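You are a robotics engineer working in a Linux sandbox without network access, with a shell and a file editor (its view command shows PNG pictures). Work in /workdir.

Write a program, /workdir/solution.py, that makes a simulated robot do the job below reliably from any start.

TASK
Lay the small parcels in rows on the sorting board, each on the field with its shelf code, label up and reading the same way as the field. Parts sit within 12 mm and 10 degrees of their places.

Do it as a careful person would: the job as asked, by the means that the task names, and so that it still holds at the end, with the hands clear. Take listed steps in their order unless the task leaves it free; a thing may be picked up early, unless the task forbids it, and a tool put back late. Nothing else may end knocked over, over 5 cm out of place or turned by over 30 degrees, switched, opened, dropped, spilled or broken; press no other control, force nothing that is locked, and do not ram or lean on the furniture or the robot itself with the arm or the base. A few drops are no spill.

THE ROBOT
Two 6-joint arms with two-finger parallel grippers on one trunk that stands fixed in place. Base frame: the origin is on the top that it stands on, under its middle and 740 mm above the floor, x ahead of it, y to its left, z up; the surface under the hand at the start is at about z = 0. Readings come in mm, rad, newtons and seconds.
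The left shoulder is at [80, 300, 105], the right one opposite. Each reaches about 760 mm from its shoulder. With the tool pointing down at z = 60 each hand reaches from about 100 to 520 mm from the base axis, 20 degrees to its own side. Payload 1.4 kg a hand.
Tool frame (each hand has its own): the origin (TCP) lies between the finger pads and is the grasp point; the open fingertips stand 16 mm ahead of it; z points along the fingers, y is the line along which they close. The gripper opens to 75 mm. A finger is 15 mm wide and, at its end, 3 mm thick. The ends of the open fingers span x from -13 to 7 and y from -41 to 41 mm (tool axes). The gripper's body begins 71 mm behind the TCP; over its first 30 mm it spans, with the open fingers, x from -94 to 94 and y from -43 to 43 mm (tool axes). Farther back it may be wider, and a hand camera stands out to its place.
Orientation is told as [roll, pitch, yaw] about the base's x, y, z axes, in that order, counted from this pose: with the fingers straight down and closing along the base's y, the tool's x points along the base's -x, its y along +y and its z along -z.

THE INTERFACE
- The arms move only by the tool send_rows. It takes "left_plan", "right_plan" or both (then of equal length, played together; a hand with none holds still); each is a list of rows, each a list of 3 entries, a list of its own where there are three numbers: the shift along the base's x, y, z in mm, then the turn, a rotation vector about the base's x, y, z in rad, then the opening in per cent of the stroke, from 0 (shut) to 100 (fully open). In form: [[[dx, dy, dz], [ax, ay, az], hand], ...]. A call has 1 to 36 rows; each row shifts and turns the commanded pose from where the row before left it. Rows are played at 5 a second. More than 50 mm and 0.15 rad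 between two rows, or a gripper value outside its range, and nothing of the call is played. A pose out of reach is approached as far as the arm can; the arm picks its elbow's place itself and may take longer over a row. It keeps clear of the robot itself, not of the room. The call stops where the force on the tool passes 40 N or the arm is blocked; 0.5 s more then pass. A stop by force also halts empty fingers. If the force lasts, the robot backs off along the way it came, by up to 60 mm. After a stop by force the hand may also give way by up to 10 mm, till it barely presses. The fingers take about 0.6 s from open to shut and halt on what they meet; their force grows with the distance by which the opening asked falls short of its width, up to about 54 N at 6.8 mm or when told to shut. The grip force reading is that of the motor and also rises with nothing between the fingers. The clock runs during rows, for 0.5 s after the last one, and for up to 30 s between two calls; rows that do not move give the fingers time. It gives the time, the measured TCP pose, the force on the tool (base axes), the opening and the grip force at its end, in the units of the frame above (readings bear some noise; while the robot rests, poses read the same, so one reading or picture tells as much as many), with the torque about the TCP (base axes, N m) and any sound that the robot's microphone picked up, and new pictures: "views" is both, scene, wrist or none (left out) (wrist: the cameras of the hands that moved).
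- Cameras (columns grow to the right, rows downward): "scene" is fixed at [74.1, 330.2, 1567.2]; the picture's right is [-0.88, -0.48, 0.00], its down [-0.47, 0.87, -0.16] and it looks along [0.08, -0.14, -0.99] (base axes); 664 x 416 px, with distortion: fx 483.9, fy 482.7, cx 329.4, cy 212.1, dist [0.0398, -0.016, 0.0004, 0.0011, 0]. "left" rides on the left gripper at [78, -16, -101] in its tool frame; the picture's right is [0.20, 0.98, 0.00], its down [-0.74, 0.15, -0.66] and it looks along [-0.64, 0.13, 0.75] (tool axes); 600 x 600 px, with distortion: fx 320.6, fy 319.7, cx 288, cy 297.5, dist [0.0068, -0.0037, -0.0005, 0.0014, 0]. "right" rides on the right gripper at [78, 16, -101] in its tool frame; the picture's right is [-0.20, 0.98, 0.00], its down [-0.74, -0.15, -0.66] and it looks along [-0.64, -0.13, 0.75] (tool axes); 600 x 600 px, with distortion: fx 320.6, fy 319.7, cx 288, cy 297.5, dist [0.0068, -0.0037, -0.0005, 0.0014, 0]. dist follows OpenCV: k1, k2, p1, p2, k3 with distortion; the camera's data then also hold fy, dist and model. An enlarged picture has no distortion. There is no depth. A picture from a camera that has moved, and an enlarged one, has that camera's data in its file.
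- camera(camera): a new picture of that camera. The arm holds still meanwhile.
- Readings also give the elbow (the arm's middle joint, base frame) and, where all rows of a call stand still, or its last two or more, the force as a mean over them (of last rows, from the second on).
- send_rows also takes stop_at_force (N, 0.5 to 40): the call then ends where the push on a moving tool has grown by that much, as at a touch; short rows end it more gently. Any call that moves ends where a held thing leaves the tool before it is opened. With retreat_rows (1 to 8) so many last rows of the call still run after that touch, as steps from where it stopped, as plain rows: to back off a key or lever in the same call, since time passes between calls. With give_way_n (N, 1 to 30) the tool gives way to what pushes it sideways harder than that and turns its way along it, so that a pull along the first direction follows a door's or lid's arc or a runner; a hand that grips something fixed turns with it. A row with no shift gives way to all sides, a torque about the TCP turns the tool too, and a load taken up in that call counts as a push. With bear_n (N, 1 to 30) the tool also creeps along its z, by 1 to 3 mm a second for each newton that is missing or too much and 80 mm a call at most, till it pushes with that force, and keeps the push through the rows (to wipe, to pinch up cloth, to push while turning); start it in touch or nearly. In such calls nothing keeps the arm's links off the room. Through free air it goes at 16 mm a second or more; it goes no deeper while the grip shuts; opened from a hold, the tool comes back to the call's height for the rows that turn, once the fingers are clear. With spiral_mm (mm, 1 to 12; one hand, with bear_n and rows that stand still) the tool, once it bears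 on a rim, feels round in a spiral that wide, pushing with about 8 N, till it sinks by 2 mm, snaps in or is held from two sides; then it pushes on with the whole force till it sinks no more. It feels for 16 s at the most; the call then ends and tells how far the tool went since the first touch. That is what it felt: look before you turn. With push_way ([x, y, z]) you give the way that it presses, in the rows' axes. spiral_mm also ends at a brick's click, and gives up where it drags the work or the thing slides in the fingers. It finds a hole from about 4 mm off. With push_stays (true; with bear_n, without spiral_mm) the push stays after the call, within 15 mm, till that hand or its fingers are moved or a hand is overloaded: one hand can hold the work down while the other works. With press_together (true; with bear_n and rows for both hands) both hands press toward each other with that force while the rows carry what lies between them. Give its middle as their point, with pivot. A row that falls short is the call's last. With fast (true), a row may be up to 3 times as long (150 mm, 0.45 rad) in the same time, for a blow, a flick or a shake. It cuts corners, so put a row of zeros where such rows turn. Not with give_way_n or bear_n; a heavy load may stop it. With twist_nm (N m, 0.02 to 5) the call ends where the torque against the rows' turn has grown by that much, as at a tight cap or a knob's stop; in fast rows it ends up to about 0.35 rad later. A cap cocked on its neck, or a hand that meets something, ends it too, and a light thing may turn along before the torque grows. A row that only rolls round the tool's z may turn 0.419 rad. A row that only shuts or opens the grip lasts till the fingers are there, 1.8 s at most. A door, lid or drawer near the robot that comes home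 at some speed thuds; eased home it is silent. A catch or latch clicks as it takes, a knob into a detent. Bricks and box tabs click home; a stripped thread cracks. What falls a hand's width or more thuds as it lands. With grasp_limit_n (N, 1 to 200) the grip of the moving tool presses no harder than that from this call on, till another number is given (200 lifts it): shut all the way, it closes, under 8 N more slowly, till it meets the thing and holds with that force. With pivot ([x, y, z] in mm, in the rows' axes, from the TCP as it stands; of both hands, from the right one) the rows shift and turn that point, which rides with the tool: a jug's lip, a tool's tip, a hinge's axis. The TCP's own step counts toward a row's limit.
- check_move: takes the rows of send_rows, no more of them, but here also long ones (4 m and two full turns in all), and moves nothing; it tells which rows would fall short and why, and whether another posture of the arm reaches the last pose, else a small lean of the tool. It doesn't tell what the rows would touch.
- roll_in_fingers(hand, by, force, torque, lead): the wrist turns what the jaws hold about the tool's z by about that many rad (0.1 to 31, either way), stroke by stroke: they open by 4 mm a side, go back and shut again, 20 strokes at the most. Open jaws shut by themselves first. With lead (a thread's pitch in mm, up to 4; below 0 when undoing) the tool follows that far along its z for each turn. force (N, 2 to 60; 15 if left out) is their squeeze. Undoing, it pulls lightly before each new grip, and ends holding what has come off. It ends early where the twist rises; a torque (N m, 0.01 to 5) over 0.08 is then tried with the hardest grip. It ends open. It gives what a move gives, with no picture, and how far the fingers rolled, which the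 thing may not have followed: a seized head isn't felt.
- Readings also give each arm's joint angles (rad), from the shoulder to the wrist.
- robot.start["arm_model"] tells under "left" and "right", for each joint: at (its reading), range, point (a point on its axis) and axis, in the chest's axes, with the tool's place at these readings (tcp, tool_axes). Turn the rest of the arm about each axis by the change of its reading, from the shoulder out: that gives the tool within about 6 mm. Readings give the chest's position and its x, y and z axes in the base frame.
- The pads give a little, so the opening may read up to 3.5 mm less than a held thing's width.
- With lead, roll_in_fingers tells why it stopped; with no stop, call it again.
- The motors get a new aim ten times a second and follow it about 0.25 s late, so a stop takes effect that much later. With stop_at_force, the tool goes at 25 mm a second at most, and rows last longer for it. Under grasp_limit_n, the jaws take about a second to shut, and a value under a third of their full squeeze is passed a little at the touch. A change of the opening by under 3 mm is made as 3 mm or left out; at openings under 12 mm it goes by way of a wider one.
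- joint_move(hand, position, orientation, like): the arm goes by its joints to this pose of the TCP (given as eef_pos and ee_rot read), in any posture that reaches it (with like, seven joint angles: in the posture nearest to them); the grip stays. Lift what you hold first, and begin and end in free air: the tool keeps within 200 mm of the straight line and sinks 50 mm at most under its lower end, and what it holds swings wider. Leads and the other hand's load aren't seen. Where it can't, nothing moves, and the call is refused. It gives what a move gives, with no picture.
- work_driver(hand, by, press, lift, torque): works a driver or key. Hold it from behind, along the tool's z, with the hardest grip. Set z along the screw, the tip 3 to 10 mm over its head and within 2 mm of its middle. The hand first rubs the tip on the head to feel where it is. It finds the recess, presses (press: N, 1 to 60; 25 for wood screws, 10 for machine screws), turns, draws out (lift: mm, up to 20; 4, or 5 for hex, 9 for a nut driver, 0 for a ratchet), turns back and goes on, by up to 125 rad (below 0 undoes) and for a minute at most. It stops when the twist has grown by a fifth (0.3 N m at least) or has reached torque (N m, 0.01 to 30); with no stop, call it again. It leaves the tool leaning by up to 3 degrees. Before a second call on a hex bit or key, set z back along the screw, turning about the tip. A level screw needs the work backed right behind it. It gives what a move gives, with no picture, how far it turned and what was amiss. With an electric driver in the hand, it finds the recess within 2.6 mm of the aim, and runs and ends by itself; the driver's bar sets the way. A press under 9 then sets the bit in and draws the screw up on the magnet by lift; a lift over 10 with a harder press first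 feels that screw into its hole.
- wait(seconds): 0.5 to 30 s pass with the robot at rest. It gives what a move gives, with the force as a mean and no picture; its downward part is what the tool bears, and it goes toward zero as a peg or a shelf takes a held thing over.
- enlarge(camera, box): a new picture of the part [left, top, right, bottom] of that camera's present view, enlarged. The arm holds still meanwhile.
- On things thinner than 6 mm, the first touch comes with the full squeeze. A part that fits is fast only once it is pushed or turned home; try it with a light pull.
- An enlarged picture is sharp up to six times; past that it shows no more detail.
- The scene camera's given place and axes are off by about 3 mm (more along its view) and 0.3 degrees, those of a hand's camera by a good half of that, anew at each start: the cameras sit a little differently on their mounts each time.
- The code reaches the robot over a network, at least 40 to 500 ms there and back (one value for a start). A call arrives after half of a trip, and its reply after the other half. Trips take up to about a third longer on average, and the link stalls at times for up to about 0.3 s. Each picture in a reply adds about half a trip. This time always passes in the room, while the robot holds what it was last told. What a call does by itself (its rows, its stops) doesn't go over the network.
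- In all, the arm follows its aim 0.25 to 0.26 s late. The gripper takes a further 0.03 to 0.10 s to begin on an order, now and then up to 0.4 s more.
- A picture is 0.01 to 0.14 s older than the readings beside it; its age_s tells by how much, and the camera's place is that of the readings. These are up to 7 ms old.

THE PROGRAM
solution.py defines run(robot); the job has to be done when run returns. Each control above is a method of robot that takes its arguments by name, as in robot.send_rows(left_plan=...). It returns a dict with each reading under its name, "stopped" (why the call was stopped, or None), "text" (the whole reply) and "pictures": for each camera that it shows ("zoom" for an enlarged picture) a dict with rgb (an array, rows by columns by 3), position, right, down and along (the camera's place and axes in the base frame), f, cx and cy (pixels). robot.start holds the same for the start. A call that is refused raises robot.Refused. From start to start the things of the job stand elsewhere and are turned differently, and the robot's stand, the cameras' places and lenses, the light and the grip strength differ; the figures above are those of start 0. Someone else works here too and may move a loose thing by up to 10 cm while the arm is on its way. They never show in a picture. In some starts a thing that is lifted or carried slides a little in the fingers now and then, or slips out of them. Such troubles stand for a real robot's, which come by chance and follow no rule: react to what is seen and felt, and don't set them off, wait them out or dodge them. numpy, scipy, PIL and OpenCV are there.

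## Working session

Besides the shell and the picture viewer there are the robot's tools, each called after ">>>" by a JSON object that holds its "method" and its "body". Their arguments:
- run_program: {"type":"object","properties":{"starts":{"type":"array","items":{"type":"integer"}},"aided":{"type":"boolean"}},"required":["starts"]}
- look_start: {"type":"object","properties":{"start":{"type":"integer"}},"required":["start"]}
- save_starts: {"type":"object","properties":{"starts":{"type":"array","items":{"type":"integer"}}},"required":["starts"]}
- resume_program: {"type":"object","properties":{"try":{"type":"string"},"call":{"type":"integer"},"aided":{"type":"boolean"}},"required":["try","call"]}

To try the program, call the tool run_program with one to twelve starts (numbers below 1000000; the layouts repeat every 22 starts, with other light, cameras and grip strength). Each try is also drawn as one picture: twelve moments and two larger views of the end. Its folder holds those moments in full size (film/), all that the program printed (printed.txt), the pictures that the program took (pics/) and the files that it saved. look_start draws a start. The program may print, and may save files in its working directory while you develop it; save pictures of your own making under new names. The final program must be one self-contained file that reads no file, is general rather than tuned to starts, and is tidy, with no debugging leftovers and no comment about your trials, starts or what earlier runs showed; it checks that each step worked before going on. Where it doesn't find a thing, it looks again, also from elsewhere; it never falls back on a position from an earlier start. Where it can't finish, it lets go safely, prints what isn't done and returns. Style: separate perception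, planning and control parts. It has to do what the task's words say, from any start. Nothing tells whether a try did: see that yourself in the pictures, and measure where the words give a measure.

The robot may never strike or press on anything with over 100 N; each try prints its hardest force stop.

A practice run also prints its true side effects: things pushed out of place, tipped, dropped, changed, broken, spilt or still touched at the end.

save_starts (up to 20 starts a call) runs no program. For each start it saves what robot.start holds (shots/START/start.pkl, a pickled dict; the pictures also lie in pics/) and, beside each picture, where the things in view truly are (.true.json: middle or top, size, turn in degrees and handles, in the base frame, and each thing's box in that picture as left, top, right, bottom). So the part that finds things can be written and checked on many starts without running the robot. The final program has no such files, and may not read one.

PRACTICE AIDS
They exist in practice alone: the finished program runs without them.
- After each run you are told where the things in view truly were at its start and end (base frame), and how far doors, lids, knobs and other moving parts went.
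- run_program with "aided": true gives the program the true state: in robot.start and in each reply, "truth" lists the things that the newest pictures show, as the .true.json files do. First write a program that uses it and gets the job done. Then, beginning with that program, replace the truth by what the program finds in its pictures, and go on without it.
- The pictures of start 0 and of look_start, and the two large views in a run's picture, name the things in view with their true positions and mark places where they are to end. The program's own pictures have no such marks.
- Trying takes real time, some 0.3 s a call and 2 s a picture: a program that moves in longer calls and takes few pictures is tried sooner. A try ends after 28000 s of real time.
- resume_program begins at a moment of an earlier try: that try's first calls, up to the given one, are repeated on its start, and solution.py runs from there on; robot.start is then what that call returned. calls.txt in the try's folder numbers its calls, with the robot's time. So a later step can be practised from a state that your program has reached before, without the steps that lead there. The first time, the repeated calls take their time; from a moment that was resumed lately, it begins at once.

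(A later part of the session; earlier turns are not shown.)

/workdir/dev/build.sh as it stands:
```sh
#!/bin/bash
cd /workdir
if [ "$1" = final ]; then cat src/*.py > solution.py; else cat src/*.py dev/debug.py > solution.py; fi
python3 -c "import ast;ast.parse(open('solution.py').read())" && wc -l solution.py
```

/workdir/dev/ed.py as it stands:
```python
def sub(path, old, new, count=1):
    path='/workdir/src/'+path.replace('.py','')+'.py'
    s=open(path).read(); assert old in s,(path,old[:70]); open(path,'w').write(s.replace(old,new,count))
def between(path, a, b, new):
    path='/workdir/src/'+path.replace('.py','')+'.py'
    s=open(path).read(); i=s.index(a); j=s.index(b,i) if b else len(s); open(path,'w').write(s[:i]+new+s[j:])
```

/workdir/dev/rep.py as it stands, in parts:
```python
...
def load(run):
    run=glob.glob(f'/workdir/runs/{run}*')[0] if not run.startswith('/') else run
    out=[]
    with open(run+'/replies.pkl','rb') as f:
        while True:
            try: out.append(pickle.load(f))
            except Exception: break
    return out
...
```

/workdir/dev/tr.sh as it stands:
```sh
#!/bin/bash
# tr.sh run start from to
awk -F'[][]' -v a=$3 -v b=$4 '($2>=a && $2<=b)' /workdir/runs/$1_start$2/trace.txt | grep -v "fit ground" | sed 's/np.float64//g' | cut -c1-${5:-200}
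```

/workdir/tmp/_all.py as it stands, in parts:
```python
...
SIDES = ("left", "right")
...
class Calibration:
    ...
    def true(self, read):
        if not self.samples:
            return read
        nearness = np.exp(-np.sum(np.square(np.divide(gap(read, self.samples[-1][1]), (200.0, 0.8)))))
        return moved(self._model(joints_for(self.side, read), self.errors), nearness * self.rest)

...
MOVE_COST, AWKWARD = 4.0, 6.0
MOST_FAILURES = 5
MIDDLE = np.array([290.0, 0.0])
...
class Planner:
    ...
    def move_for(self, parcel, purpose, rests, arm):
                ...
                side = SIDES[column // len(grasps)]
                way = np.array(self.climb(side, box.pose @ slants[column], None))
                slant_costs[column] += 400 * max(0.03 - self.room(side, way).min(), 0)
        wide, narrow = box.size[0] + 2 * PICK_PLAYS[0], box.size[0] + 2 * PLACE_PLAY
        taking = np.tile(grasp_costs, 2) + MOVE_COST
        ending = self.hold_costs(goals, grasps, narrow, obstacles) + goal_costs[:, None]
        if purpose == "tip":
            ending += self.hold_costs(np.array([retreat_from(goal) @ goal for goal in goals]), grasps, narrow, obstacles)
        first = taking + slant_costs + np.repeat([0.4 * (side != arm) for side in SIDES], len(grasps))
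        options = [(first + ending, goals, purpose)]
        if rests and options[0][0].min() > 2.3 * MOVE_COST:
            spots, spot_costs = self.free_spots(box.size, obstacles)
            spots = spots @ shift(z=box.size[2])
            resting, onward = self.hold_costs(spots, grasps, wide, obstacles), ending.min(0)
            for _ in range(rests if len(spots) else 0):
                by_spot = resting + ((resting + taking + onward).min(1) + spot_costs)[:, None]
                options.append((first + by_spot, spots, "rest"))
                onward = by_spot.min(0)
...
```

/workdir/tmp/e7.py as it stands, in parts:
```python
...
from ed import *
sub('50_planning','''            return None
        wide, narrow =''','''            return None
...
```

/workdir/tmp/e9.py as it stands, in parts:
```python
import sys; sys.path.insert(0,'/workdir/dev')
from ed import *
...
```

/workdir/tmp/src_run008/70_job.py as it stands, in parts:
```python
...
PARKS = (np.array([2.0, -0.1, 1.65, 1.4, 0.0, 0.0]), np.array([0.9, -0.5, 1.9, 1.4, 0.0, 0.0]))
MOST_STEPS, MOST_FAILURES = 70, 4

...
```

```bash
cd /workdir; dev/tr.sh 015 105 227 239 210; dev/tr.sh 015 105 329 368 210; echo; dev/tr.sh 015 215 206 216 210
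```

```text
[227]    located r (379.1,-140.0,112.7 y-45.6 t1.3) miss [ 0.3 -0.3 -0.3] [ 0.   0.1 -0. ]
[227]      fit label ag 0.97 area 1.00 [-0.8 -0.2 -0.4] [-0.3  0.2  0.2]
[227]   examine 11-4 -> ('(377.5,-140.8,51.5 y90.1 t0.0)', [49.9, 84.0, 46.5], [(35, '11-4'), (30, '11-1')]) true 11-4 [375.0, -136.0, 29.0] y90.0 t0
[227] MOVE 8-3 place left rest from (152.8,321.1,42.0 y-172.5 t0.0) to (275.0,0.0,47.0 y90.0 t0.0) grasp (-9.1,-32.0,-9.1 y90.0 t20.1) cost 34.7 real 580
[228]    rows r 2 t=490.5 F [-2.0, -1.2, -0.3] w 59.4 0.1  
[228]    -> (379.1,-140.0,114.6 y-45.7 t1.3) err [0.8 0.2 2.3] [ 0.1 -0.2 -0. ]
[229]    rows r 28 t=496.9 F [0.5, -0.4, -0.4] w 74.5 0.1  
[230]    rows l 13 t=500.3 F [-0.2, 1.7, 1.8] w 74.5 0.0  
[230]    -> (157.6,354.0,121.6 y-179.5 t7.7) err [-1.1  2.6  1.9] [ 0.3 -0.3  0. ]
[231]    NOT LOCATED
[231]      fit label ag 0.97 area 1.00 [ 0.9 -2.8  9.7] [0.9 0.7 0.1]
[231]   examine 8-3 -> ('(154.0,318.0,52.9 y-172.4 t0.0)', [44.4, 86.3, 52.9], [(30, '8-3'), (24, '8-2')]) true 8-3 [152.0, 321.0, 27.0] y-172.0 t0
[232]    rows l 16 t=508.4 F [2.7, -5.8, -5.8] w 74.5 0.0  
[233]    rows r 36 t=516.4 F [-12.5, -4.7, -6.2] w 74.5 0.1  
[234]    rows r 18 t=520.8 F [-1.0, -5.5, -1.9] w 74.5 0.1  
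[234]    -> (163.0,286.1,122.7 y119.8 t47.8) err [-1.1 -0.4  2.9] [ 0.4 -0.3 -0.2]
[235]    NOT LOCATED
[235]      fit label ag 0.96 area 1.00 [ 0.6 -2.1 -1.7] [-0.2  0.6  0.2]
[235]   examine 8-3 -> ('(154.6,315.9,51.2 y-172.2 t0.0)', [44.4, 86.3, 51.2], [(28, '8-3'), (24, '11-3')]) true 8-3 [152.0, 321.0, 27.0] y-172.0 t0
[236]    rows r 5 t=526.3 F [0.1, 0.2, 1.6] w 74.5 0.0  
[236]    -> (158.8,284.2,78.2 y125.8 t42.3) err [ 0.8 -0.3  2.1] [0.5 0.1 0.1]
[237]      fit label ag 0.93 area 0.61 [0.2 0.8 0.2] [-0.5  0.5 -0.3]
[237]    sight (154.8,316.7,51.4 y-172.5 t0.0) true 8-3 [152.0, 321.0, 27.0] y-172.0 t0
[238]    rows r 10 t=528.5 F [1.4, 2.4, -1.1] w 74.5 0.1 stopped in row 5 (right hand): the force on the tool changed by as much as was asked; the commanded pose now lies on the row's line, as far along as the 
[238]    -> (158.9,285.0,38.4 y127.7 t40.5) err [ 0.5 -1.  28.9] [ 0.5 -0.  -0.1]
[238] SETBACK the fingers can't get down beside a parcel
[239]    rows r 4 t=530.0 F [2.9, 10.2, 2.7] w 74.5 0.1  
[239]    -> (159.4,284.0,123.5 y121.2 t46.5) err [-1.3 -0.1 -3.8] [-0.8  0.1 -0.1]
[329]    located l (239.9,-67.8,110.1 y71.4 t1.8) miss [-1.4 -0.9  0.1] [ 0.   0.  -0.2]
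[329]      fit label ag 0.97 area 1.00 [ 0.  -1.5  1.1] [-0.8 -0.3 -0.2]
[329]   examine 8-5 -> ('(238.8,-70.2,50.8 y89.9 t0.0)', [48.0, 113.4, 45.8], [(36, '8-5'), (31, '8-6')]) true 8-5 [236.0, -65.0, 28.0] y90.0 t0
[329] MOVE 8-3 place left rest from (155.8,314.7,51.4 y-172.5 t0.0) to (240.0,105.0,51.4 y135.0 t0.0) grasp (-7.9,-32.0,-0.6 y-158.7 t24.1) cost 42.8 real 814
[330]    rows l 24 t=720.1 F [0.9, 0.6, 0.8] w 74.5 0.0  
[330]    -> (159.5,347.4,129.8 y-122.6 t23.9) err [0.7 0.6 4.3] [ 0.4 -0.4 -0.3]
[331]    located l (159.1,348.7,132.7 y-124.4 t25.9) miss [-1.1  0.7 -1.5] [-1.2 -1.5 -0.1]
[331]      fit label ag 0.96 area 1.00 [ 0.8 -1.2 -0.7] [-0.5  2.   0.1]
[331]   examine 8-3 -> ('(156.6,313.5,50.6 y-172.4 t0.0)', [44.4, 86.3, 50.6], [(28, '8-3'), (24, '11-3')]) true 8-3 [152.0, 321.0, 27.0] y-172.0 t0
[332]    rows l 11 t=726.0 F [2.0, -5.0, -4.4] w 74.5 0.1  
[333]    rows r 36 t=734.0 F [-1.0, -1.4, 2.0] w 74.5 0.0  
[334]    rows r 17 t=738.1 F [3.3, 6.2, 1.2] w 74.5 0.0  
[334]    -> (160.7,281.8,123.1 y121.6 t46.0) err [-1.5 -0.2 -0.8] [-0.2 -0.1 -0.4]
[335]    NOT LOCATED
[335]      fit label ag 0.96 area 1.00 [-1.7  2.6  1.5] [0.1 0.6 0.3]
[335]   examine 8-3 -> ('(154.9,316.1,52.1 y-172.1 t0.0)', [44.4, 86.3, 52.1], [(28, '8-3'), (24, '11-3')]) true 8-3 [152.0, 321.0, 27.0] y-172.0 t0
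[336]    rows r 36 t=750.0 F [-5.2, 4.2, -4.9] w 74.5 0.0  
[337]    rows r 15 t=753.8 F [1.2, 2.3, -4.0] w 74.5 0.1  
[338]    rows l 11 t=756.8 F [0.1, 1.6, 0.1] w 74.5 0.1  
[338]    -> (158.4,348.9,120.0 y125.0 t14.7) err [-1.  -0.4 -0.6] [ 0.4  0.4 -0.2]
[339]    NOT LOCATED
[339]      fit label ag 0.97 area 1.00 [ 1.  -3.9 -0.9] [ 0.2 -3.  -0.5]
[339]   examine 8-3 -> ('(155.9,312.2,51.2 y-172.7 t0.0)', [44.4, 86.3, 51.2], [(28, '8-3'), (24, '11-3')]) true 8-3 [152.0, 321.0, 27.0] y-172.0 t0
[339] MOVE 8-3 place right rest from (155.9,312.2,51.2 y-172.7 t0.0) to (240.0,105.0,51.2 y135.0 t0.0) grasp (0.2,32.0,-13.0 y-53.3 t41.9) cost 37.6 real 855
[340]    rows l 12 t=766.6 F [2.1, -2.9, -3.3] w 74.5 0.0  
[341]    rows r 36 t=774.7 F [-10.9, -5.0, -6.2] w 74.5 0.1  
[342]    rows r 17 t=778.8 F [2.7, 8.8, 3.7] w 74.5 0.1  
[342]    -> (159.8,280.4,121.5 y124.1 t48.8) err [-0.1  2.   5.5] [ 0.2 -0.2 -0.4]
[343]    NOT LOCATED
[343]      fit label ag 0.96 area 1.00 [-0.8  4.2  0.8] [0.  0.5 0.4]
[343]   examine 8-3 -> ('(155.1,316.4,52.0 y-172.2 t0.0)', [44.4, 86.3, 52.0], [(28, '8-3'), (24, '11-3')]) true 8-3 [152.0, 321.0, 27.0] y-172.0 t0
[344]    rows r 36 t=790.4 F [5.3, -6.1, 3.4] w 74.5 0.1  
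[345]    rows r 15 t=794.1 F [-1.6, -2.2, 0.6] w 74.5 0.0  
[346]    rows l 11 t=797.1 F [-0.5, 2.1, 0.4] w 74.5 0.0  
[346]    -> (158.6,349.2,120.0 y124.8 t14.7) err [-0.7  5.4  2.4] [ 0.5  0.1 -0.4]
[347]    NOT LOCATED
[347]      fit label ag 0.97 area 1.00 [ 0.6 -4.3 -0.6] [ 0.1 -3.5 -0.5]
[347]   examine 8-3 -> ('(155.7,312.2,51.5 y-172.7 t0.0)', [44.4, 86.3, 51.5], [(28, '8-3'), (24, '11-3')]) true 8-3 [152.0, 321.0, 27.0] y-172.0 t0
[348]    rows l 12 t=804.0 F [2.1, -3.0, -2.6] w 74.5 0.0  
[349]    rows r 36 t=812.0 F [7.3, 3.3, 3.4] w 74.5 0.1  
[350]    rows r 17 t=816.1 F [-4.5, -12.3, -3.2] w 74.5 0.0  
[350]    -> (159.6,280.4,121.5 y124.1 t48.8) err [-0.2 -2.7 -1.6] [-0.5  0.2 -0.9]
[351]    NOT LOCATED
[351]      fit label ag 0.96 area 0.99 [-0.5  4.4  0.3] [0.1 0.5 0.4]
[351]   examine 8-3 -> ('(155.3,316.5,51.8 y-172.3 t0.0)', [44.4, 86.3, 51.8], [(28, '8-3'), (24, '11-3')]) true 8-3 [152.0, 321.0, 27.0] y-172.0 t0
[351] MOVE 8-3 place left rest from (155.3,316.5,51.8 y-172.3 t0.0) to (240.0,105.0,51.8 y135.0 t0.0) grasp (-7.9,-32.0,-0.6 y161.9 t16.9) cost 40.5 real 902
[352]    rows r 2 t=825.0 F [-0.6, -4.6, -1.1] w 74.5 0.0  
[352]    -> (159.4,277.6,121.8 y124.0 t48.4) err [-0.1  2.6  2.9] [ 0.6 -0.1  0.2]
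[353]    rows r 36 t=832.9 F [3.8, -4.9, 2.6] w 74.5 0.0  
[354]    rows r 14 t=836.4 F [-0.4, -2.6, 2.4] w 74.5 0.0  
[355]    rows l 11 t=839.4 F [0.2, 1.7, 1.3] w 74.5 0.2  
[355]    -> (158.8,349.3,121.2 y89.4 t5.5) err [-1.   2.3  0.6] [ 0.2  0.2 -0.2]
[356]    NOT LOCATED
[356]      fit label ag 0.97 area 1.00 [ 0.5 -3.4 -0.8] [ 0.2 -1.3 -0.5]
[356]   examine 8-3 -> ('(155.8,313.2,51.0 y-172.7 t0.0)', [44.4, 86.3, 51.0], [(28, '8-3'), (24, '11-3')]) true 8-3 [152.0, 321.0, 27.0] y-172.0 t0
[357]    rows l 7 t=845.1 F [-1.2, -0.5, 0.2] w 74.5 0.0  
[357]    -> (159.7,345.9,90.4 y18.0 t27.3) err [-0.6 -0.5  0.2] [-0.  -0.3  0.1]
[358]      fit label ag 0.97 area 1.00 [-0.9 -0.3  1.8] [-0.2 -0.6  0.2]
[358]    sight (154.9,312.9,52.8 y-172.6 t0.0) true 8-3 [152.0, 321.0, 27.0] y-172.0 t0
[359]    rows l 10 t=848.2 F [0.1, -0.3, 0.3] w 74.5 0.1  
[359]    -> (158.6,345.7,52.2 y28.7 t24.1) err [-0.3  1.2  0.3] [ 0.2  0.5 -0. ]
[360]      fit label ag 0.97 area 1.00 [-0.3  0.3  0.2] [-0.6 -0.8  0.3]
[360]    sight (154.6,313.2,53.0 y-172.3 t0.0) true 8-3 [152.0, 321.0, 27.0] y-172.0 t0
[361]    rows l 1 t=851.0 F [-1.4, -1.3, 1.5] w 48.9 25.8  
[361]   held (29.6,0.0,11.8 y90.9 t19.9) [49.4 86.3 53. ] rest to (240.0,105.0,51.0 y135.0 t0.0)
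[362]    rows l 29 t=857.6 F [-2.1, 0.7, -1.5] w 47.2 30.7  
[362]    -> (262.5,127.5,132.0 y44.1 t19.9) err [-0.1  3.4 -1. ] [-0.4 -0.3 -0.1]
[363]    located l (263.5,130.8,132.3 y49.8 t19.8) miss [ 1.1 -0.1  1.3] [-0.2 -0.6  0.1]
[363]      fit label ag 0.96 area 0.98 [-1.1 -0.1 -0.8] [-5.4 -6.1 -1.5]
[364]    rows l 5 t=860.0 F [0.3, 0.3, 0.1] w 47.2 30.2  
[364]    -> (263.2,128.1,91.9 y2.6 t21.9) err [ 2.5 -2.2  0.3] [ 0.3 -0.5  0.1]
[365]    rows l 8 t=862.5 F [1.3, -0.5, 2.8] w 47.2 30.1  
[365]    -> (263.2,128.1,51.9 y2.6 t21.9) err [-0.7 -1.2  4. ] [ 0.3  0.4 -0. ]
[366]    rows l 2 t=863.6 F [2.7, -0.7, 5.3] w 47.0 31.0  
[366]    -> (263.2,128.1,51.9 y2.6 t21.9) err [-0.9 -0.7  3.8] [-0.4  0.   0.2]
[367]    rows l 1 t=865.2 F [0.5, -0.3, 0.5] w 59.1 0.1  
[368]    rows l 5 t=866.9 F [-1.7, -1.0, -2.4] w 59.1 0.0  
[368]    -> (261.8,127.3,123.1 y14.1 t21.4) err [ -0.2   1.4 -10.8] [ 0.5  0.4 -0. ]

[206]    located r (378.0,-130.6,110.1 y-26.3 t1.7) miss [ 0.5 -1.  -0.2] [ 0.2  0.2 -0.2]
[206]      fit label ag 0.96 area 1.00 [-1.1 -0.7  0.3] [ 0.6 -0.   0.4]
[206]   examine 11-4 -> ('(376.1,-131.5,52.7 y90.3 t0.0)', [50.3, 84.6, 47.7], [(37, '11-4'), (32, '11-1')]) true 11-4 [375.0, -136.0, 29.0] y90.0 t0
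[206] MOVE 8-3 place left rest from (152.2,335.8,42.0 y-172.3 t0.0) to (275.0,0.0,47.0 y90.0 t0.0) grasp (-9.1,-32.0,-9.1 y90.0 t20.1) cost 34.5 real 569
[207]    rows r 2 t=460.6 F [-1.6, -0.5, -1.3] w 60.4 0.1  
[207]    -> (378.0,-130.6,114.6 y-26.4 t1.7) err [-0.1 -0.2  0.6] [0.1 0.  0.1]
[208]    rows r 28 t=466.9 F [0.3, -2.1, 1.7] w 74.5 0.1  
[209]    rows l 13 t=470.2 F [0.1, 0.7, 1.5] w 74.5 0.1  
[209]    -> (156.9,368.7,123.1 y-162.6 t9.9) err [0.2 3.2 1.1] [-0.3 -0.5 -0.3]
[210]    NOT LOCATED
[210]      fit label ag 0.95 area 0.96 [-1.8 -8.3 10.8] [-0.7  1.3  0.3]
[210]   examine 8-3 -> ('(151.0,327.1,54.5 y-172.0 t0.0)', [44.8, 87.4, 54.5], [(33, '8-3'), (27, '8-5')]) true 8-3 [152.0, 321.0, 27.0] y-172.0 t0
[211]    rows l 7 t=476.0 F [0.7, -0.2, 0.1] w 74.5 0.1  
[211]    -> (156.2,356.3,122.1 y121.0 t10.0) err [-2.  -1.4 -0.8] [0.9 0.8 0.4]
[212]    NOT LOCATED
[212]      fit label ag 0.97 area 1.00 [-0.3 -1.4 -0.7] [ 0.4  0.2 -0.4]
[212]   examine 8-3 -> ('(150.7,325.8,53.7 y-172.3 t0.0)', [44.8, 87.4, 53.7], [(33, '8-3'), (27, '11-3')]) true 8-3 [152.0, 321.0, 27.0] y-172.0 t0
[213]    rows l 8 t=481.5 F [0.3, 2.1, 0.2] w 74.5 0.1  
[213]    -> (156.1,354.9,81.4 y120.6 t10.0) err [ 0.2 -2.3 -1.1] [-0.8 -0.6 -0.1]
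[214]      fit label ag 0.97 area 1.00 [ 0.3 -0.5  0.5] [ 0.3  0.2 -0.2]
[214]    sight (151.0,325.3,54.2 y-172.6 t0.0) true 8-3 [152.0, 321.0, 27.0] y-172.0 t0
[215]    rows l 10 t=484.1 F [-0.6, 0.3, 0.6] w 74.5 0.0 stopped in row 8 (left hand): the force on the tool changed by as much as was asked; the commanded pose now lies on the row's line, as far along as the t
[215]    -> (156.5,354.4,41.9 y120.3 t10.0) err [-5.3 -0.6 29.4] [-0.   2.  -0.2]
[215] SETBACK the fingers can't get down beside a parcel
[216]    rows l 14 t=487.7 F [2.4, 0.0, -1.2] w 74.5 0.1  
[216]    -> (151.1,353.8,129.2 y-46.8 t27.5) err [ 5.5  3.  -2.2] [ 0.3 -1.2  0.2]
```

```bash
cd /workdir; cat > tmp/e10.py <<'EOF'
import sys; sys.path.insert(0,'/workdir/dev')
from ed import *
sub('50_planning','''        first = taking + slant_costs + np.repeat([0.4 * (side != arm) for side in SIDES], len(grasps))
''','''        change = np.repeat([side != arm for side in SIDES], len(grasps))
        first = taking + slant_costs + change * (0.4 + 0.3 * slant_costs.min())
''')
sub('50_planning','MOST_FAILURES = 5','MOST_FAILURES = 7')
EOF
python3 tmp/e10.py; dev/build.sh; cat dev/debug.py | head -120
```

```text
2286 solution.py


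# ---------------- development logging (not part of the final program) ----------------
import pickle as _pickle, time as _time, traceback as _traceback
_T0 = _time.time()
_out = open("trace.txt", "w")
_state = dict(call=0, reply=None, truth={})
_SIZES = dict(zip([f"{a}-{b}" for a in (8, 11) for b in range(1, 7)], [(52,108,50),(50,104,42),(46,88,54),(54,100,36),(48,110,46),(52,92,40),(48,98,33),(54,106,45),(46,102,38),(50,86,48),(52,96,31),(47,94,43)]))
def _log(*a):
    print(f"[{_state['call']}]", *a, file=_out, flush=True)
def _p(pose):
    return f"({pose[0,3]:.1f},{pose[1,3]:.1f},{pose[2,3]:.1f} y{np.degrees(yaw_of(pose)):.1f} t{np.degrees(min(tilt_of(pose),tilt_of(pose@DOWN))):.1f})"
def _d(a, b):
    d = difference(a, b)
    return f"{d[:3].round(1)} {np.degrees(d[3:]).round(1)}"
def _true_near(pose):
    ts = list(_state["truth"].items())
    if not ts: return ""
    k, t = min(ts, key=lambda kt: np.linalg.norm(np.array(kt[1]["centre"][:2]) - pose[:2, 3]))
    return f"true {k} {t['centre']} y{t['yaw']} t{t['tilt']}"
class _Recorder:
    def __init__(self, robot):
        self._robot, self.start, self.Refused = robot, robot.start, robot.Refused
        self._file = open("replies.pkl", "wb")
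        self._keep("start", {}, robot.start)
    def _keep(self, name, kw, reply):
        slim = dict(reply)
        slim["pictures"] = {c: {k: (cv2.imencode(".png", v)[1].tobytes() if k == "rgb" else v) for k, v in p.items()} for c, p in (reply.get("pictures") or {}).items()}
        _pickle.dump((name, kw, slim), self._file); self._file.flush()
        for t in reply.get("truth") or []:
            if "parcel" in t["name"]:
                k = min(_SIZES, key=lambda k: np.abs(np.array(_SIZES[k]) - t["size"]).sum())
                _state["truth"][k] = t
        _state["reply"] = reply
    def __getattr__(self, name):
        def call(**kw):
            _state["call"] += 1
            reply = getattr(self._robot, name)(**kw)
            self._keep(name, kw, reply)
            if name == "send_rows":
                sides = [s for s in SIDES if f"{s}_plan" in kw]
                _log("   rows", sides[0][0], len(kw[sides[0] + "_plan"]), f"t={reply['time_s']}", "F", reply[sides[0] + "_wrist_force"], "w", reply[sides[0] + "_gripper_width"], reply[sides[0] + "_grip_force"], reply["stopped"] or "", {k: v for k, v in reply.items() if not k.startswith(("left_", "right_", "chest", "time_s", "text", "pictures", "stopped", "truth")) and "joints allow" not in k} or "")
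            return reply
        return call
def _wrap(cls, name, after=None, before=None):
    old = getattr(cls, name)
    def new(self, *a, **k):
        if before: before(self, *a, **k)
        r = old(self, *a, **k)
        if after: after(r, self, *a, **k)
        return r
    setattr(cls, name, new)
_wrap(Pattern, "fit", lambda r, s, v, u, pose, spread, sc: (s.pitch > 1 or v.eye[2] < 600) and _log("     fit", "ground" if s.pitch > 1 else "label", f"ag {r.agreement:.2f} area {r.area / (100 if s.pitch > 1 else s.area):.2f}", _d(pose, r.pose)))
_wrap(Ground, "locate", lambda r, s, *a: r is None and _log("   NOT LOCATED"))
_wrap(Calibration, "learn", None, lambda s, read, true: _log("   located", s.side[0], _p(true), "miss", _d(s.true(read), true)))
_wrap(Arm, "follow", lambda r, s, poses, *a, **k: poses and _log("   ->", _p(poses[-1]), "err", _d(poses[-1], s.tool)))
_wrap(Scene, "survey", lambda r, s, v: [_log("survey", len(s.parcels))] + [_log("   ", p.code, _p(p.box.pose), p.box.size.round(1), "" if p.eye is None else "guess", "perched" if p.perched else "", "suspected" if p.suspected else "", _true_near(p.box.pose)) for p in s.parcels])
_wrap(Scene, "examine", lambda r, s, v, p: _log("  examine", p.code, "->", r and (_p(r.box.pose), r.box.size.round(1).tolist(), r.label is not None and sorted([(round(x), k) for k, x in r.readings[-1].items()])[::-1][:2]), _true_near(p.box.pose)))
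_wrap(Outline, "fit", lambda r, s, g, *a: s.view.eye[2] < 600 and _log("     outline", _d(g.pose, r.pose), r.size.round(1), "support", np.round(s.support(r), 2)))
_old_share = print_share
def print_share(*a):
    r = _old_share(*a); _log("  print share", r); return r
_wrap(Job, "approach", None, lambda s, p, aim, m: _log("MOVE", p.code, aim, m.side, m.purpose, "from", _p(p.box.pose), "to", _p(m.goal), "grasp", _p(m.grasp), f"cost {m.cost:.1f}", f"real {_time.time() - _T0:.0f}"))
_wrap(Job, "pick", lambda r, s, p, m: _log("  held", _p(s.held[0].pose), s.held[0].size.round(1), m.purpose, "to", _p(m.goal)))
_wrap(Job, "keep_in_sight", lambda r, s, a, p, l: _log("   sight", _p(p.box.pose), _true_near(p.box.pose)))
_wrap(Job, "sweep", None, lambda s: _log("SWEEP"))
_wrap(Job, "inspect", None, lambda s, p, sw: _log("INSPECT", p.code, _p(p.box.pose), "sideways" if sw else "top", "perched" if p.perched else ""))
_old_init = Setback.__init__
def _init(self, *a):
    _old_init(self, *a); _log("SETBACK", *a)
Setback.__init__ = _init
_run = run
def run(robot):
    try:
        _run(_Recorder(robot))
    except BaseException:
        _log(_traceback.format_exc()); raise
    _log("END real %.0f cpu %.0f" % (_time.time() - _T0, _time.process_time()))
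```

```bash
cd /workdir; ls runs/015_start47 | head -20; cat runs/015_start47/printed.txt; python3 -c "
import json;d=json.load(open('shots/3/pics/000_scene.true.json'));print([k for k in d]);print([ (t['name'],t['centre']) for t in d['things'] if 'parcel' not in t['name']])"
```

```text
calls.txt
film
film.png
pics
printed.txt
replies.pkl
solution.py
trace.txt
Every parcel lies on its field.
['time_s', 'things']
[('star plate', [275.0, 995.0, 11.0])]
```

>>> {"method": "run_program", "body": {"starts": [44,45,46,48,49,50,51,52,53,54,55,56], "aided": true}}

```text
start 44: the program ran to its end; ended at 686 s after 311 calls; force stops 0; side effects: none; picture: runs/016_start44/film.png
truly, at the start (base frame, mm): small parcel middle [418.0, 399.0, 25.0], turned -62.0 degrees; small parcel middle [217.0, -368.0, 21.0], turned 7.0 degrees; small parcel middle [426.0, 589.0, 27.0], turned 100.0 degrees; small parcel middle [352.0, -149.0, 27.0], turned -180.0 degrees; small parcel middle [395.0, 488.0, 23.0], turned -87.0 degrees; small parcel middle [436.0, -230.0, 20.0], turned 88.0 degrees; small parcel middle [174.0, 495.0, 17.0], turned -82.0 degrees; small parcel middle [261.0, 386.0, 27.0], turned 0.0 degrees; small parcel middle [356.0, -363.0, 19.0], turned 129.0 degrees; small parcel middle [118.0, -107.0, 24.0], turned -69.0 degrees; small parcel middle [216.0, 611.0, 16.0], turned -144.0 degrees; small parcel middle [202.0, -235.0, 22.0], turned -116.0 degrees
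truly, at the end (base frame, mm): small parcel middle [235.0, -48.0, 30.0], turned 89.0 degrees; small parcel middle [234.0, 20.0, 26.0], turned 90.0 degrees; small parcel middle [234.0, 95.0, 32.0], turned 90.0 degrees; small parcel middle [234.0, 165.0, 23.0], turned 90.0 degrees; small parcel middle [235.0, 238.0, 28.0], turned 90.0 degrees; small parcel middle [234.0, 309.0, 25.0], turned 90.0 degrees; small parcel middle [377.0, -49.0, 22.0], turned 90.0 degrees; small parcel middle [376.0, 22.0, 28.0], turned 90.0 degrees; small parcel middle [377.0, 94.0, 24.0], turned 90.0 degrees; small parcel middle [377.0, 165.0, 29.0], turned 88.0 degrees; small parcel middle [375.0, 236.0, 21.0], turned 89.0 degrees; small parcel middle [374.0, 308.0, 27.0], turned 90.0 degrees
Every parcel lies on its field.

start 45: the program ran to its end; ended at 805 s after 406 calls; force stops 0; side effects: none; picture: runs/016_start45/film.png
truly, at the start (base frame, mm): small parcel middle [424.0, 212.0, 25.0], turned 93.0 degrees; small parcel middle [119.0, -572.0, 21.0], turned 162.0 degrees; small parcel middle [201.0, 426.0, 27.0], turned 89.0 degrees; small parcel middle [331.0, -325.0, 27.0], turned -83.0 degrees; small parcel middle [384.0, 284.0, 23.0], turned -88.0 degrees; small parcel middle [414.0, -396.0, 20.0], turned 88.0 degrees; small parcel middle [247.0, 325.0, 17.0], turned 52.0 degrees; small parcel middle [171.0, 203.0, 27.0], turned 63.0 degrees; small parcel middle [370.0, -527.0, 19.0], turned -147.0 degrees; small parcel middle [268.0, -423.0, 24.0], turned -165.0 degrees; small parcel middle [419.0, 376.0, 16.0], turned -82.0 degrees; small parcel middle [225.0, -575.0, 22.0], turned -10.0 degrees
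truly, at the end (base frame, mm): small parcel middle [235.0, -248.0, 30.0], turned 90.0 degrees; small parcel middle [237.0, -177.0, 26.0], turned 90.0 degrees; small parcel middle [234.0, -106.0, 32.0], turned 90.0 degrees; small parcel middle [235.0, -34.0, 23.0], turned 90.0 degrees; small parcel middle [235.0, 36.0, 28.0], turned 90.0 degrees; small parcel middle [236.0, 108.0, 25.0], turned 90.0 degrees; small parcel middle [378.0, -247.0, 22.0], turned 90.0 degrees; small parcel middle [376.0, -177.0, 28.0], turned 90.0 degrees; small parcel middle [376.0, -104.0, 24.0], turned 90.0 degrees; small parcel middle [379.0, -34.0, 29.0], turned 90.0 degrees; small parcel middle [378.0, 37.0, 21.0], turned 90.0 degrees; small parcel middle [376.0, 107.0, 27.0], turned 90.0 degrees; star plate middle [275.0, 795.0, 11.0], turned 90.0 degrees
Looking again: the right arm didn't get through (stopped in row 5 (right hand): the held thing left the tool; the commanded pose is now the measured one).
Looking again: a parcel has moved from under the hand.
Every parcel lies on its field.

start 46: the program ran to its end; ended at 693 s after 306 calls; force stops 0; side effects: none; picture: runs/016_start46/film.png
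truly, at the start (base frame, mm): small parcel middle [388.0, 89.0, 25.0], turned 105.0 degrees; small parcel middle [70.0, -497.0, 21.0], turned 151.0 degrees; small parcel middle [214.0, 305.0, 27.0], turned 93.0 degrees; small parcel middle [429.0, -457.0, 27.0], turned -76.0 degrees; small parcel middle [373.0, 177.0, 23.0], turned -100.0 degrees; small parcel middle [323.0, -471.0, 20.0], turned -162.0 degrees; small parcel middle [180.0, 205.0, 17.0], turned 68.0 degrees; small parcel middle [216.0, 93.0, 27.0], turned 83.0 degrees; small parcel middle [439.0, -675.0, 19.0], turned -153.0 degrees; small parcel middle [198.0, -486.0, 24.0], turned 164.0 degrees; small parcel middle [339.0, 330.0, 16.0], turned 118.0 degrees; small parcel middle [264.0, -701.0, 22.0], turned 104.0 degrees
truly, at the end (base frame, mm): small parcel middle [236.0, -349.0, 30.0], turned 90.0 degrees; small parcel middle [237.0, -277.0, 26.0], turned 90.0 degrees; small parcel middle [235.0, -208.0, 32.0], turned 90.0 degrees; small parcel middle [237.0, -133.0, 23.0], turned 90.0 degrees; small parcel middle [235.0, -62.0, 28.0], turned 90.0 degrees; small parcel middle [236.0, 8.0, 25.0], turned 91.0 degrees; small parcel middle [376.0, -348.0, 22.0], turned 90.0 degrees; small parcel middle [378.0, -277.0, 28.0], turned 91.0 degrees; small parcel middle [376.0, -206.0, 24.0], turned 90.0 degrees; small parcel middle [376.0, -132.0, 29.0], turned 90.0 degrees; small parcel middle [375.0, -63.0, 21.0], turned 90.0 degrees; small parcel middle [376.0, 8.0, 27.0], turned 91.0 degrees; star plate middle [275.0, 695.0, 11.0], turned 90.0 degrees
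Every parcel lies on its field.

start 48: the program ran to its end; ended at 623 s after 311 calls; force stops 0; side effects: none; picture: runs/016_start48/film.png
truly, at the start (base frame, mm): small parcel middle [365.0, 106.0, 25.0], turned -88.0 degrees; small parcel middle [285.0, -643.0, 21.0], turned 118.0 degrees; small parcel middle [234.0, 312.0, 27.0], turned -18.0 degrees; small parcel middle [366.0, -416.0, 27.0], turned -63.0 degrees; small parcel middle [368.0, 215.0, 23.0], turned -88.0 degrees; small parcel middle [359.0, -515.0, 20.0], turned 78.0 degrees; small parcel middle [68.0, 128.0, 17.0], turned 76.0 degrees; small parcel middle [192.0, 96.0, 27.0], turned 85.0 degrees; small parcel middle [412.0, -682.0, 19.0], turned -147.0 degrees; small parcel middle [238.0, -515.0, 24.0], turned 156.0 degrees; small parcel middle [380.0, 345.0, 16.0], turned -133.0 degrees; small parcel middle [127.0, -532.0, 22.0], turned 50.0 degrees; star plate middle [275.0, 695.0, 11.0], turned 90.0 degrees
truly, at the end (base frame, mm): small parcel middle [235.0, -348.0, 30.0], turned 90.0 degrees; small parcel middle [234.0, -277.0, 26.0], turned 91.0 degrees; small parcel middle [235.0, -206.0, 32.0], turned 89.0 degrees; small parcel middle [231.0, -131.0, 23.0], turned 90.0 degrees; small parcel middle [235.0, -64.0, 28.0], turned 90.0 degrees; small parcel middle [235.0, 7.0, 25.0], turned 90.0 degrees; small parcel middle [377.0, -347.0, 22.0], turned 90.0 degrees; small parcel middle [376.0, -277.0, 28.0], turned 90.0 degrees; small parcel middle [376.0, -207.0, 24.0], turned 89.0 degrees; small parcel middle [375.0, -134.0, 29.0], turned 90.0 degrees; small parcel middle [378.0, -63.0, 21.0], turned 90.0 degrees; small parcel middle [377.0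, 8.0, 27.0], turned 89.0 degrees; star plate middle [275.0, 695.0, 11.0], turned 90.0 degrees; trolley wheel middle [215.0, 835.0, 14.0], turned 90.0 degrees
Every parcel lies on its field.

start 49: the program ran to its end; ended at 2391 s after 1265 calls; force stops 0; side effects: none; picture: runs/016_start49/film.png
truly, at the start (base frame, mm): small parcel middle [408.0, 561.0, 25.0], turned 107.0 degrees; small parcel middle [198.0, -169.0, 21.0], turned 33.0 degrees; small parcel middle [339.0, 766.0, 27.0], turned -68.0 degrees; small parcel middle [428.0, -61.0, 27.0], turned -122.0 degrees; small parcel middle [189.0, 748.0, 23.0], turned 103.0 degrees; small parcel middle [202.0, -303.0, 20.0], turned -119.0 degrees; small parcel middle [72.0, 531.0, 17.0], turned -11.0 degrees; small parcel middle [250.0, 485.0, 27.0], turned -146.0 degrees; small parcel middle [416.0, -174.0, 19.0], turned -62.0 degrees; small parcel middle [218.0, -44.0, 24.0], turned -75.0 degrees; small parcel middle [445.0, 689.0, 16.0], turned 4.0 degrees; small parcel middle [381.0, -286.0, 22.0], turned 36.0 degrees
truly, at the end (base frame, mm): small parcel middle [236.0, 54.0, 30.0], turned 90.0 degrees; small parcel middle [238.0, 125.0, 26.0], turned 90.0 degrees; small parcel middle [235.0, 196.0, 32.0], turned 89.0 degrees; small parcel middle [349.0, 255.0, 23.0], turned 2.0 degrees; small parcel middle [236.0, 337.0, 28.0], turned 89.0 degrees; small parcel middle [235.0, 409.0, 25.0], turned 90.0 degrees; small parcel middle [376.0, 51.0, 22.0], turned 89.0 degrees; small parcel middle [375.0, 127.0, 28.0], turned 90.0 degrees; small parcel middle [351.0, -83.0, 19.0], turned -46.0 degrees; small parcel middle [197.0, -59.0, 24.0], turned -82.0 degrees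; small parcel middle [376.0, 338.0, 21.0], turned 90.0 degrees; small parcel middle [375.0, 409.0, 27.0], turned 90.0 degrees
Looking again: a parcel isn't where it was expected.
Looking again: a parcel isn't where it was expected.
Looking again: a parcel isn't where it was expected.
Looking again: a parcel isn't where it was expected.
Looking again: a parcel can't be set down.
Looking again: a parcel can't be set down.
Looking again: a parcel can't be set down.
Looking again: a parcel can't be set down.
Looking again: a parcel isn't where it was expected.
Looking again: a parcel can't be set down.
Looking again: a parcel can't be set down.
Looking again: a parcel can't be set down.
Looking again: a parcel can't be set down.
Looking again: a parcel can't be set down.
Looking again: a parcel can't be set down.
Looking again: a parcel can't be set down.
Looking again: a parcel can't be set down.
Looking again: a parcel can't be set down.
Looking again: a parcel can't be set down.
Not done: 11-3, 11-4, 8-4.

start 50: the program ran to its end; ended at 774 s after 348 calls; force stops 0; side effects: none; picture: runs/016_start50/film.png
truly, at the start (base frame, mm): small parcel middle [381.0, 118.0, 25.0], turned -89.0 degrees; small parcel middle [253.0, -608.0, 21.0], turned 90.0 degrees; small parcel middle [181.0, 321.0, 27.0], turned -13.0 degrees; small parcel middle [400.0, -438.0, 27.0], turned -180.0 degrees; small parcel middle [347.0, 201.0, 23.0], turned -86.0 degrees; small parcel middle [415.0, -534.0, 20.0], turned 98.0 degrees; small parcel middle [46.0, 143.0, 17.0], turned -107.0 degrees; small parcel middle [187.0, 82.0, 27.0], turned 55.0 degrees; small parcel middle [418.0, -648.0, 19.0], turned -163.0 degrees; small parcel middle [259.0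, -431.0, 24.0], turned -74.0 degrees; small parcel middle [341.0, 327.0, 16.0], turned -23.0 degrees; small parcel middle [191.0, -521.0, 22.0], turned 104.0 degrees
truly, at the end (base frame, mm): small parcel middle [236.0, -348.0, 30.0], turned 90.0 degrees; small parcel middle [238.0, -276.0, 26.0], turned 90.0 degrees; small parcel middle [235.0, -205.0, 32.0], turned 90.0 degrees; small parcel middle [237.0, -134.0, 23.0], turned 91.0 degrees; small parcel middle [236.0, -65.0, 28.0], turned 89.0 degrees; small parcel middle [234.0, 7.0, 25.0], turned 89.0 degrees; small parcel middle [376.0, -347.0, 22.0], turned 90.0 degrees; small parcel middle [375.0, -276.0, 28.0], turned 89.0 degrees; small parcel middle [379.0, -205.0, 24.0], turned 90.0 degrees; small parcel middle [375.0, -133.0, 29.0], turned 91.0 degrees; small parcel middle [377.0, -65.0, 21.0], turned 89.0 degrees; small parcel middle [374.0, 7.0, 27.0], turned 90.0 degrees
Looking again: a parcel has moved from under the hand.
Every parcel lies on its field.

start 51: the program ran to its end; ended at 752 s after 351 calls; force stops 0; side effects: none; picture: runs/016_start51/film.png
truly, at the start (base frame, mm): small parcel middle [426.0, 111.0, 25.0], turned 94.0 degrees; small parcel middle [308.0, -613.0, 21.0], turned 77.0 degrees; small parcel middle [269.0, 308.0, 27.0], turned 60.0 degrees; small parcel middle [376.0, -426.0, 27.0], turned -69.0 degrees; small parcel middle [396.0, 233.0, 23.0], turned -87.0 degrees; small parcel middle [411.0, -525.0, 20.0], turned 86.0 degrees; small parcel middle [172.0, 219.0, 17.0], turned 94.0 degrees; small parcel middle [185.0, 109.0, 27.0], turned 49.0 degrees; small parcel middle [439.0, -676.0, 19.0], turned -150.0 degrees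; small parcel middle [272.0, -478.0, 24.0], turned 179.0 degrees; small parcel middle [405.0, 341.0, 16.0], turned -128.0 degrees; small parcel middle [69.0, -509.0, 22.0], turned 132.0 degrees; star plate middle [275.0, 695.0, 11.0], turned 90.0 degrees
truly, at the end (base frame, mm): small parcel middle [237.0, -348.0, 30.0], turned 90.0 degrees; small parcel middle [235.0, -275.0, 26.0], turned 91.0 degrees; small parcel middle [235.0, -207.0, 32.0], turned 90.0 degrees; small parcel middle [236.0, -134.0, 23.0], turned 90.0 degrees; small parcel middle [234.0, -64.0, 28.0], turned 89.0 degrees; small parcel middle [235.0, 9.0, 25.0], turned 90.0 degrees; small parcel middle [379.0, -349.0, 22.0], turned 90.0 degrees; small parcel middle [377.0, -277.0, 28.0], turned 89.0 degrees; small parcel middle [376.0, -207.0, 24.0], turned 90.0 degrees; small parcel middle [376.0, -133.0, 29.0], turned 90.0 degrees; small parcel middle [376.0, -63.0, 21.0], turned 90.0 degrees; small parcel middle [377.0, 5.0, 27.0], turned 90.0 degrees; star plate middle [275.0, 695.0, 11.0], turned 90.0 degrees; trolley wheel middle [215.0, 835.0, 14.0], turned 90.0 degrees
Looking again: a parcel has moved from under the hand.
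Every parcel lies on its field.

start 52: the program ran to its end; ended at 710 s after 349 calls; force stops 0; side effects: none; picture: runs/016_start52/film.png
truly, at the start (base frame, mm): small parcel middle [404.0, 385.0, 25.0], turned 89.0 degrees; small parcel middle [251.0, -371.0, 21.0], turned -42.0 degrees; small parcel middle [208.0, 533.0, 27.0], turned -64.0 degrees; small parcel middle [410.0, -121.0, 27.0], turned -123.0 degrees; small parcel middle [358.0, 479.0, 23.0], turned -110.0 degrees; small parcel middle [278.0, -238.0, 20.0], turned 87.0 degrees; small parcel middle [316.0, 680.0, 17.0], turned -84.0 degrees; small parcel middle [188.0, 396.0, 27.0], turned 0.0 degrees; small parcel middle [413.0, -315.0, 19.0], turned -133.0 degrees; small parcel middle [271.0, -143.0, 24.0], turned -91.0 degrees; small parcel middle [420.0, 568.0, 16.0], turned -88.0 degrees; small parcel middle [102.0, -90.0, 22.0], turned -148.0 degrees
truly, at the end (base frame, mm): small parcel middle [237.0, -46.0, 30.0], turned 90.0 degrees; small parcel middle [236.0, 22.0, 26.0], turned 89.0 degrees; small parcel middle [235.0, 95.0, 32.0], turned 90.0 degrees; small parcel middle [235.0, 165.0, 23.0], turned 90.0 degrees; small parcel middle [235.0, 237.0, 28.0], turned 90.0 degrees; small parcel middle [236.0, 308.0, 25.0], turned 90.0 degrees; small parcel middle [377.0, -51.0, 22.0], turned 90.0 degrees; small parcel middle [376.0, 24.0, 28.0], turned 90.0 degrees; small parcel middle [376.0, 96.0, 24.0], turned 90.0 degrees; small parcel middle [376.0, 166.0, 29.0], turned 91.0 degrees; small parcel middle [376.0, 237.0, 21.0], turned 91.0 degrees; small parcel middle [375.0, 308.0, 27.0], turned 90.0 degrees
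Looking again: a parcel has moved from under the hand.
Every parcel lies on its field.

start 53: the program ran to its end; ended at 792 s after 393 calls; force stops 0; side effects: none; picture: runs/016_start53/film.png
truly, at the start (base frame, mm): small parcel middle [400.0, 303.0, 25.0], turned -83.0 degrees; small parcel middle [193.0, -441.0, 21.0], turned 7.0 degrees; small parcel middle [183.0, 537.0, 27.0], turned -6.0 degrees; small parcel middle [292.0, -233.0, 27.0], turned 94.0 degrees; small parcel middle [419.0, 421.0, 23.0], turned -61.0 degrees; small parcel middle [415.0, -299.0, 20.0], turned -172.0 degrees; small parcel middle [264.0, 405.0, 17.0], turned -115.0 degrees; small parcel middle [225.0, 312.0, 27.0], turned 76.0 degrees; small parcel middle [368.0, -415.0, 19.0], turned -119.0 degrees; small parcel middle [176.0, -230.0, 24.0], turned -81.0 degrees; small parcel middle [340.0, 544.0, 16.0], turned 5.0 degrees; small parcel middle [234.0, -317.0, 22.0], turned 110.0 degrees
truly, at the end (base frame, mm): small parcel middle [236.0, -147.0, 30.0], turned 90.0 degrees; small parcel middle [233.0, -79.0, 26.0], turned 91.0 degrees; small parcel middle [237.0, -7.0, 32.0], turned 90.0 degrees; small parcel middle [236.0, 63.0, 23.0], turned 90.0 degrees; small parcel middle [234.0, 137.0, 28.0], turned 91.0 degrees; small parcel middle [237.0, 208.0, 25.0], turned 90.0 degrees; small parcel middle [377.0, -148.0, 22.0], turned 90.0 degrees; small parcel middle [376.0, -76.0, 28.0], turned 91.0 degrees; small parcel middle [378.0, -5.0, 24.0], turned 90.0 degrees; small parcel middle [376.0, 65.0, 29.0], turned 90.0 degrees; small parcel middle [377.0, 138.0, 21.0], turned 90.0 degrees; small parcel middle [377.0, 209.0, 27.0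], turned 90.0 degrees
Looking again: a parcel has moved from under the hand.
Every parcel lies on its field.

start 54: the program ran to its end; ended at 652 s after 300 calls; force stops 0; side effects: none; picture: runs/016_start54/film.png
truly, at the start (base frame, mm): small parcel middle [415.0, 107.0, 25.0], turned -77.0 degrees; small parcel middle [203.0, -607.0, 21.0], turned 87.0 degrees; small parcel middle [356.0, 306.0, 27.0], turned -33.0 degrees; small parcel middle [376.0, -438.0, 27.0], turned -86.0 degrees; small parcel middle [425.0, 197.0, 23.0], turned -98.0 degrees; small parcel middle [396.0, -547.0, 20.0], turned 92.0 degrees; small parcel middle [213.0, 205.0, 17.0], turned 78.0 degrees; small parcel middle [156.0, 103.0, 27.0], turned 0.0 degrees; small parcel middle [434.0, -669.0, 19.0], turned -5.0 degrees; small parcel middle [258.0, -434.0, 24.0], turned -96.0 degrees; small parcel middle [254.0, 323.0, 16.0], turned 21.0 degrees; small parcel middle [145.0, -496.0, 22.0], turned 84.0 degrees
truly, at the end (base frame, mm): small parcel middle [237.0, -348.0, 30.0], turned 90.0 degrees; small parcel middle [235.0, -277.0, 26.0], turned 90.0 degrees; small parcel middle [237.0, -206.0, 32.0], turned 90.0 degrees; small parcel middle [237.0, -134.0, 23.0], turned 90.0 degrees; small parcel middle [235.0, -63.0, 28.0], turned 90.0 degrees; small parcel middle [236.0, 8.0, 25.0], turned 91.0 degrees; small parcel middle [377.0, -348.0, 22.0], turned 90.0 degrees; small parcel middle [379.0, -277.0, 28.0], turned 90.0 degrees; small parcel middle [375.0, -205.0, 24.0], turned 90.0 degrees; small parcel middle [375.0, -137.0, 29.0], turned 90.0 degrees; small parcel middle [375.0, -61.0, 21.0], turned 90.0 degrees; small parcel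 middle [375.0, 8.0, 27.0], turned 90.0 degrees
Every parcel lies on its field.

start 55: the program ran to its end; ended at 810 s after 384 calls; force stops 0; side effects: none; picture: runs/016_start55/film.png
truly, at the start (base frame, mm): small parcel middle [395.0, 107.0, 25.0], turned 110.0 degrees; small parcel middle [289.0, -716.0, 21.0], turned 88.0 degrees; small parcel middle [184.0, 221.0, 27.0], turned -178.0 degrees; small parcel middle [357.0, -436.0, 27.0], turned -104.0 degrees; small parcel middle [384.0, 239.0, 23.0], turned -59.0 degrees; small parcel middle [346.0, -572.0, 20.0], turned -97.0 degrees; small parcel middle [208.0, 348.0, 17.0], turned -42.0 degrees; small parcel middle [121.0, 81.0, 27.0], turned 42.0 degrees; small parcel middle [427.0, -694.0, 19.0], turned 139.0 degrees; small parcel middle [184.0, -439.0, 24.0], turned -95.0 degrees; small parcel middle [389.0, 348.0, 16.0], turned -74.0 degrees; small parcel middle [223.0, -552.0, 22.0], turned -145.0 degrees; star plate middle [275.0, 695.0, 11.0], turned 90.0 degrees
truly, at the end (base frame, mm): small parcel middle [235.0, -349.0, 30.0], turned 90.0 degrees; small parcel middle [234.0, -275.0, 26.0], turned 91.0 degrees; small parcel middle [234.0, -205.0, 32.0], turned 89.0 degrees; small parcel middle [234.0, -134.0, 23.0], turned 90.0 degrees; small parcel middle [233.0, -62.0, 28.0], turned 90.0 degrees; small parcel middle [236.0, 11.0, 25.0], turned 90.0 degrees; small parcel middle [377.0, -350.0, 22.0], turned 89.0 degrees; small parcel middle [374.0, -277.0, 28.0], turned 89.0 degrees; small parcel middle [377.0, -202.0, 24.0], turned 90.0 degrees; small parcel middle [375.0, -135.0, 29.0], turned 90.0 degrees; small parcel middle [376.0, -64.0,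 21.0], turned 90.0 degrees; small parcel middle [377.0, 9.0, 27.0], turned 90.0 degrees; star plate middle [275.0, 695.0, 11.0], turned 90.0 degrees; trolley wheel middle [215.0, 835.0, 14.0], turned 90.0 degrees
Looking again: a parcel isn't where it was expected.
Looking again: the right arm didn't get through (stopped in row 6 (right hand): the held thing left the tool; the commanded pose is now the measured one).
Every parcel lies on its field.

start 56: the program ran to its end; ended at 668 s after 335 calls; force stops 0; side effects: none; picture: runs/016_start56/film.png
truly, at the start (base frame, mm): small parcel middle [422.0, 533.0, 25.0], turned -25.0 degrees; small parcel middle [202.0, -275.0, 21.0], turned -151.0 degrees; small parcel middle [139.0, 629.0, 27.0], turned 25.0 degrees; small parcel middle [425.0, -44.0, 27.0], turned -81.0 degrees; small parcel middle [343.0, 725.0, 23.0], turned -7.0 degrees; small parcel middle [293.0, -136.0, 20.0], turned 82.0 degrees; small parcel middle [312.0, 546.0, 17.0], turned -154.0 degrees; small parcel middle [136.0, 477.0, 27.0], turned 86.0 degrees; small parcel middle [277.0, -58.0, 19.0], turned 88.0 degrees; small parcel middle [112.0, -8.0, 24.0], turned -88.0 degrees; small parcel middle [444.0, 763.0, 16.0], turned -77.0 degrees; small parcel middle [155.0, -137.0, 22.0], turned -117.0 degrees
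truly, at the end (base frame, mm): small parcel middle [235.0, 51.0, 30.0], turned 90.0 degrees; small parcel middle [235.0, 125.0, 26.0], turned 90.0 degrees; small parcel middle [237.0, 196.0, 32.0], turned 89.0 degrees; small parcel middle [237.0, 265.0, 23.0], turned 90.0 degrees; small parcel middle [237.0, 337.0, 28.0], turned 90.0 degrees; small parcel middle [235.0, 408.0, 25.0], turned 91.0 degrees; small parcel middle [377.0, 53.0, 22.0], turned 89.0 degrees; small parcel middle [377.0, 125.0, 28.0], turned 90.0 degrees; small parcel middle [376.0, 195.0, 24.0], turned 90.0 degrees; small parcel middle [376.0, 267.0, 29.0], turned 90.0 degrees; small parcel middle [378.0, 336.0, 21.0], turned 90.0 degrees; small parcel middle [376.0, 410.0, 27.0], turned 89.0 degrees
Looking again: a parcel has moved from under the hand.
Every parcel lies on its field.
```

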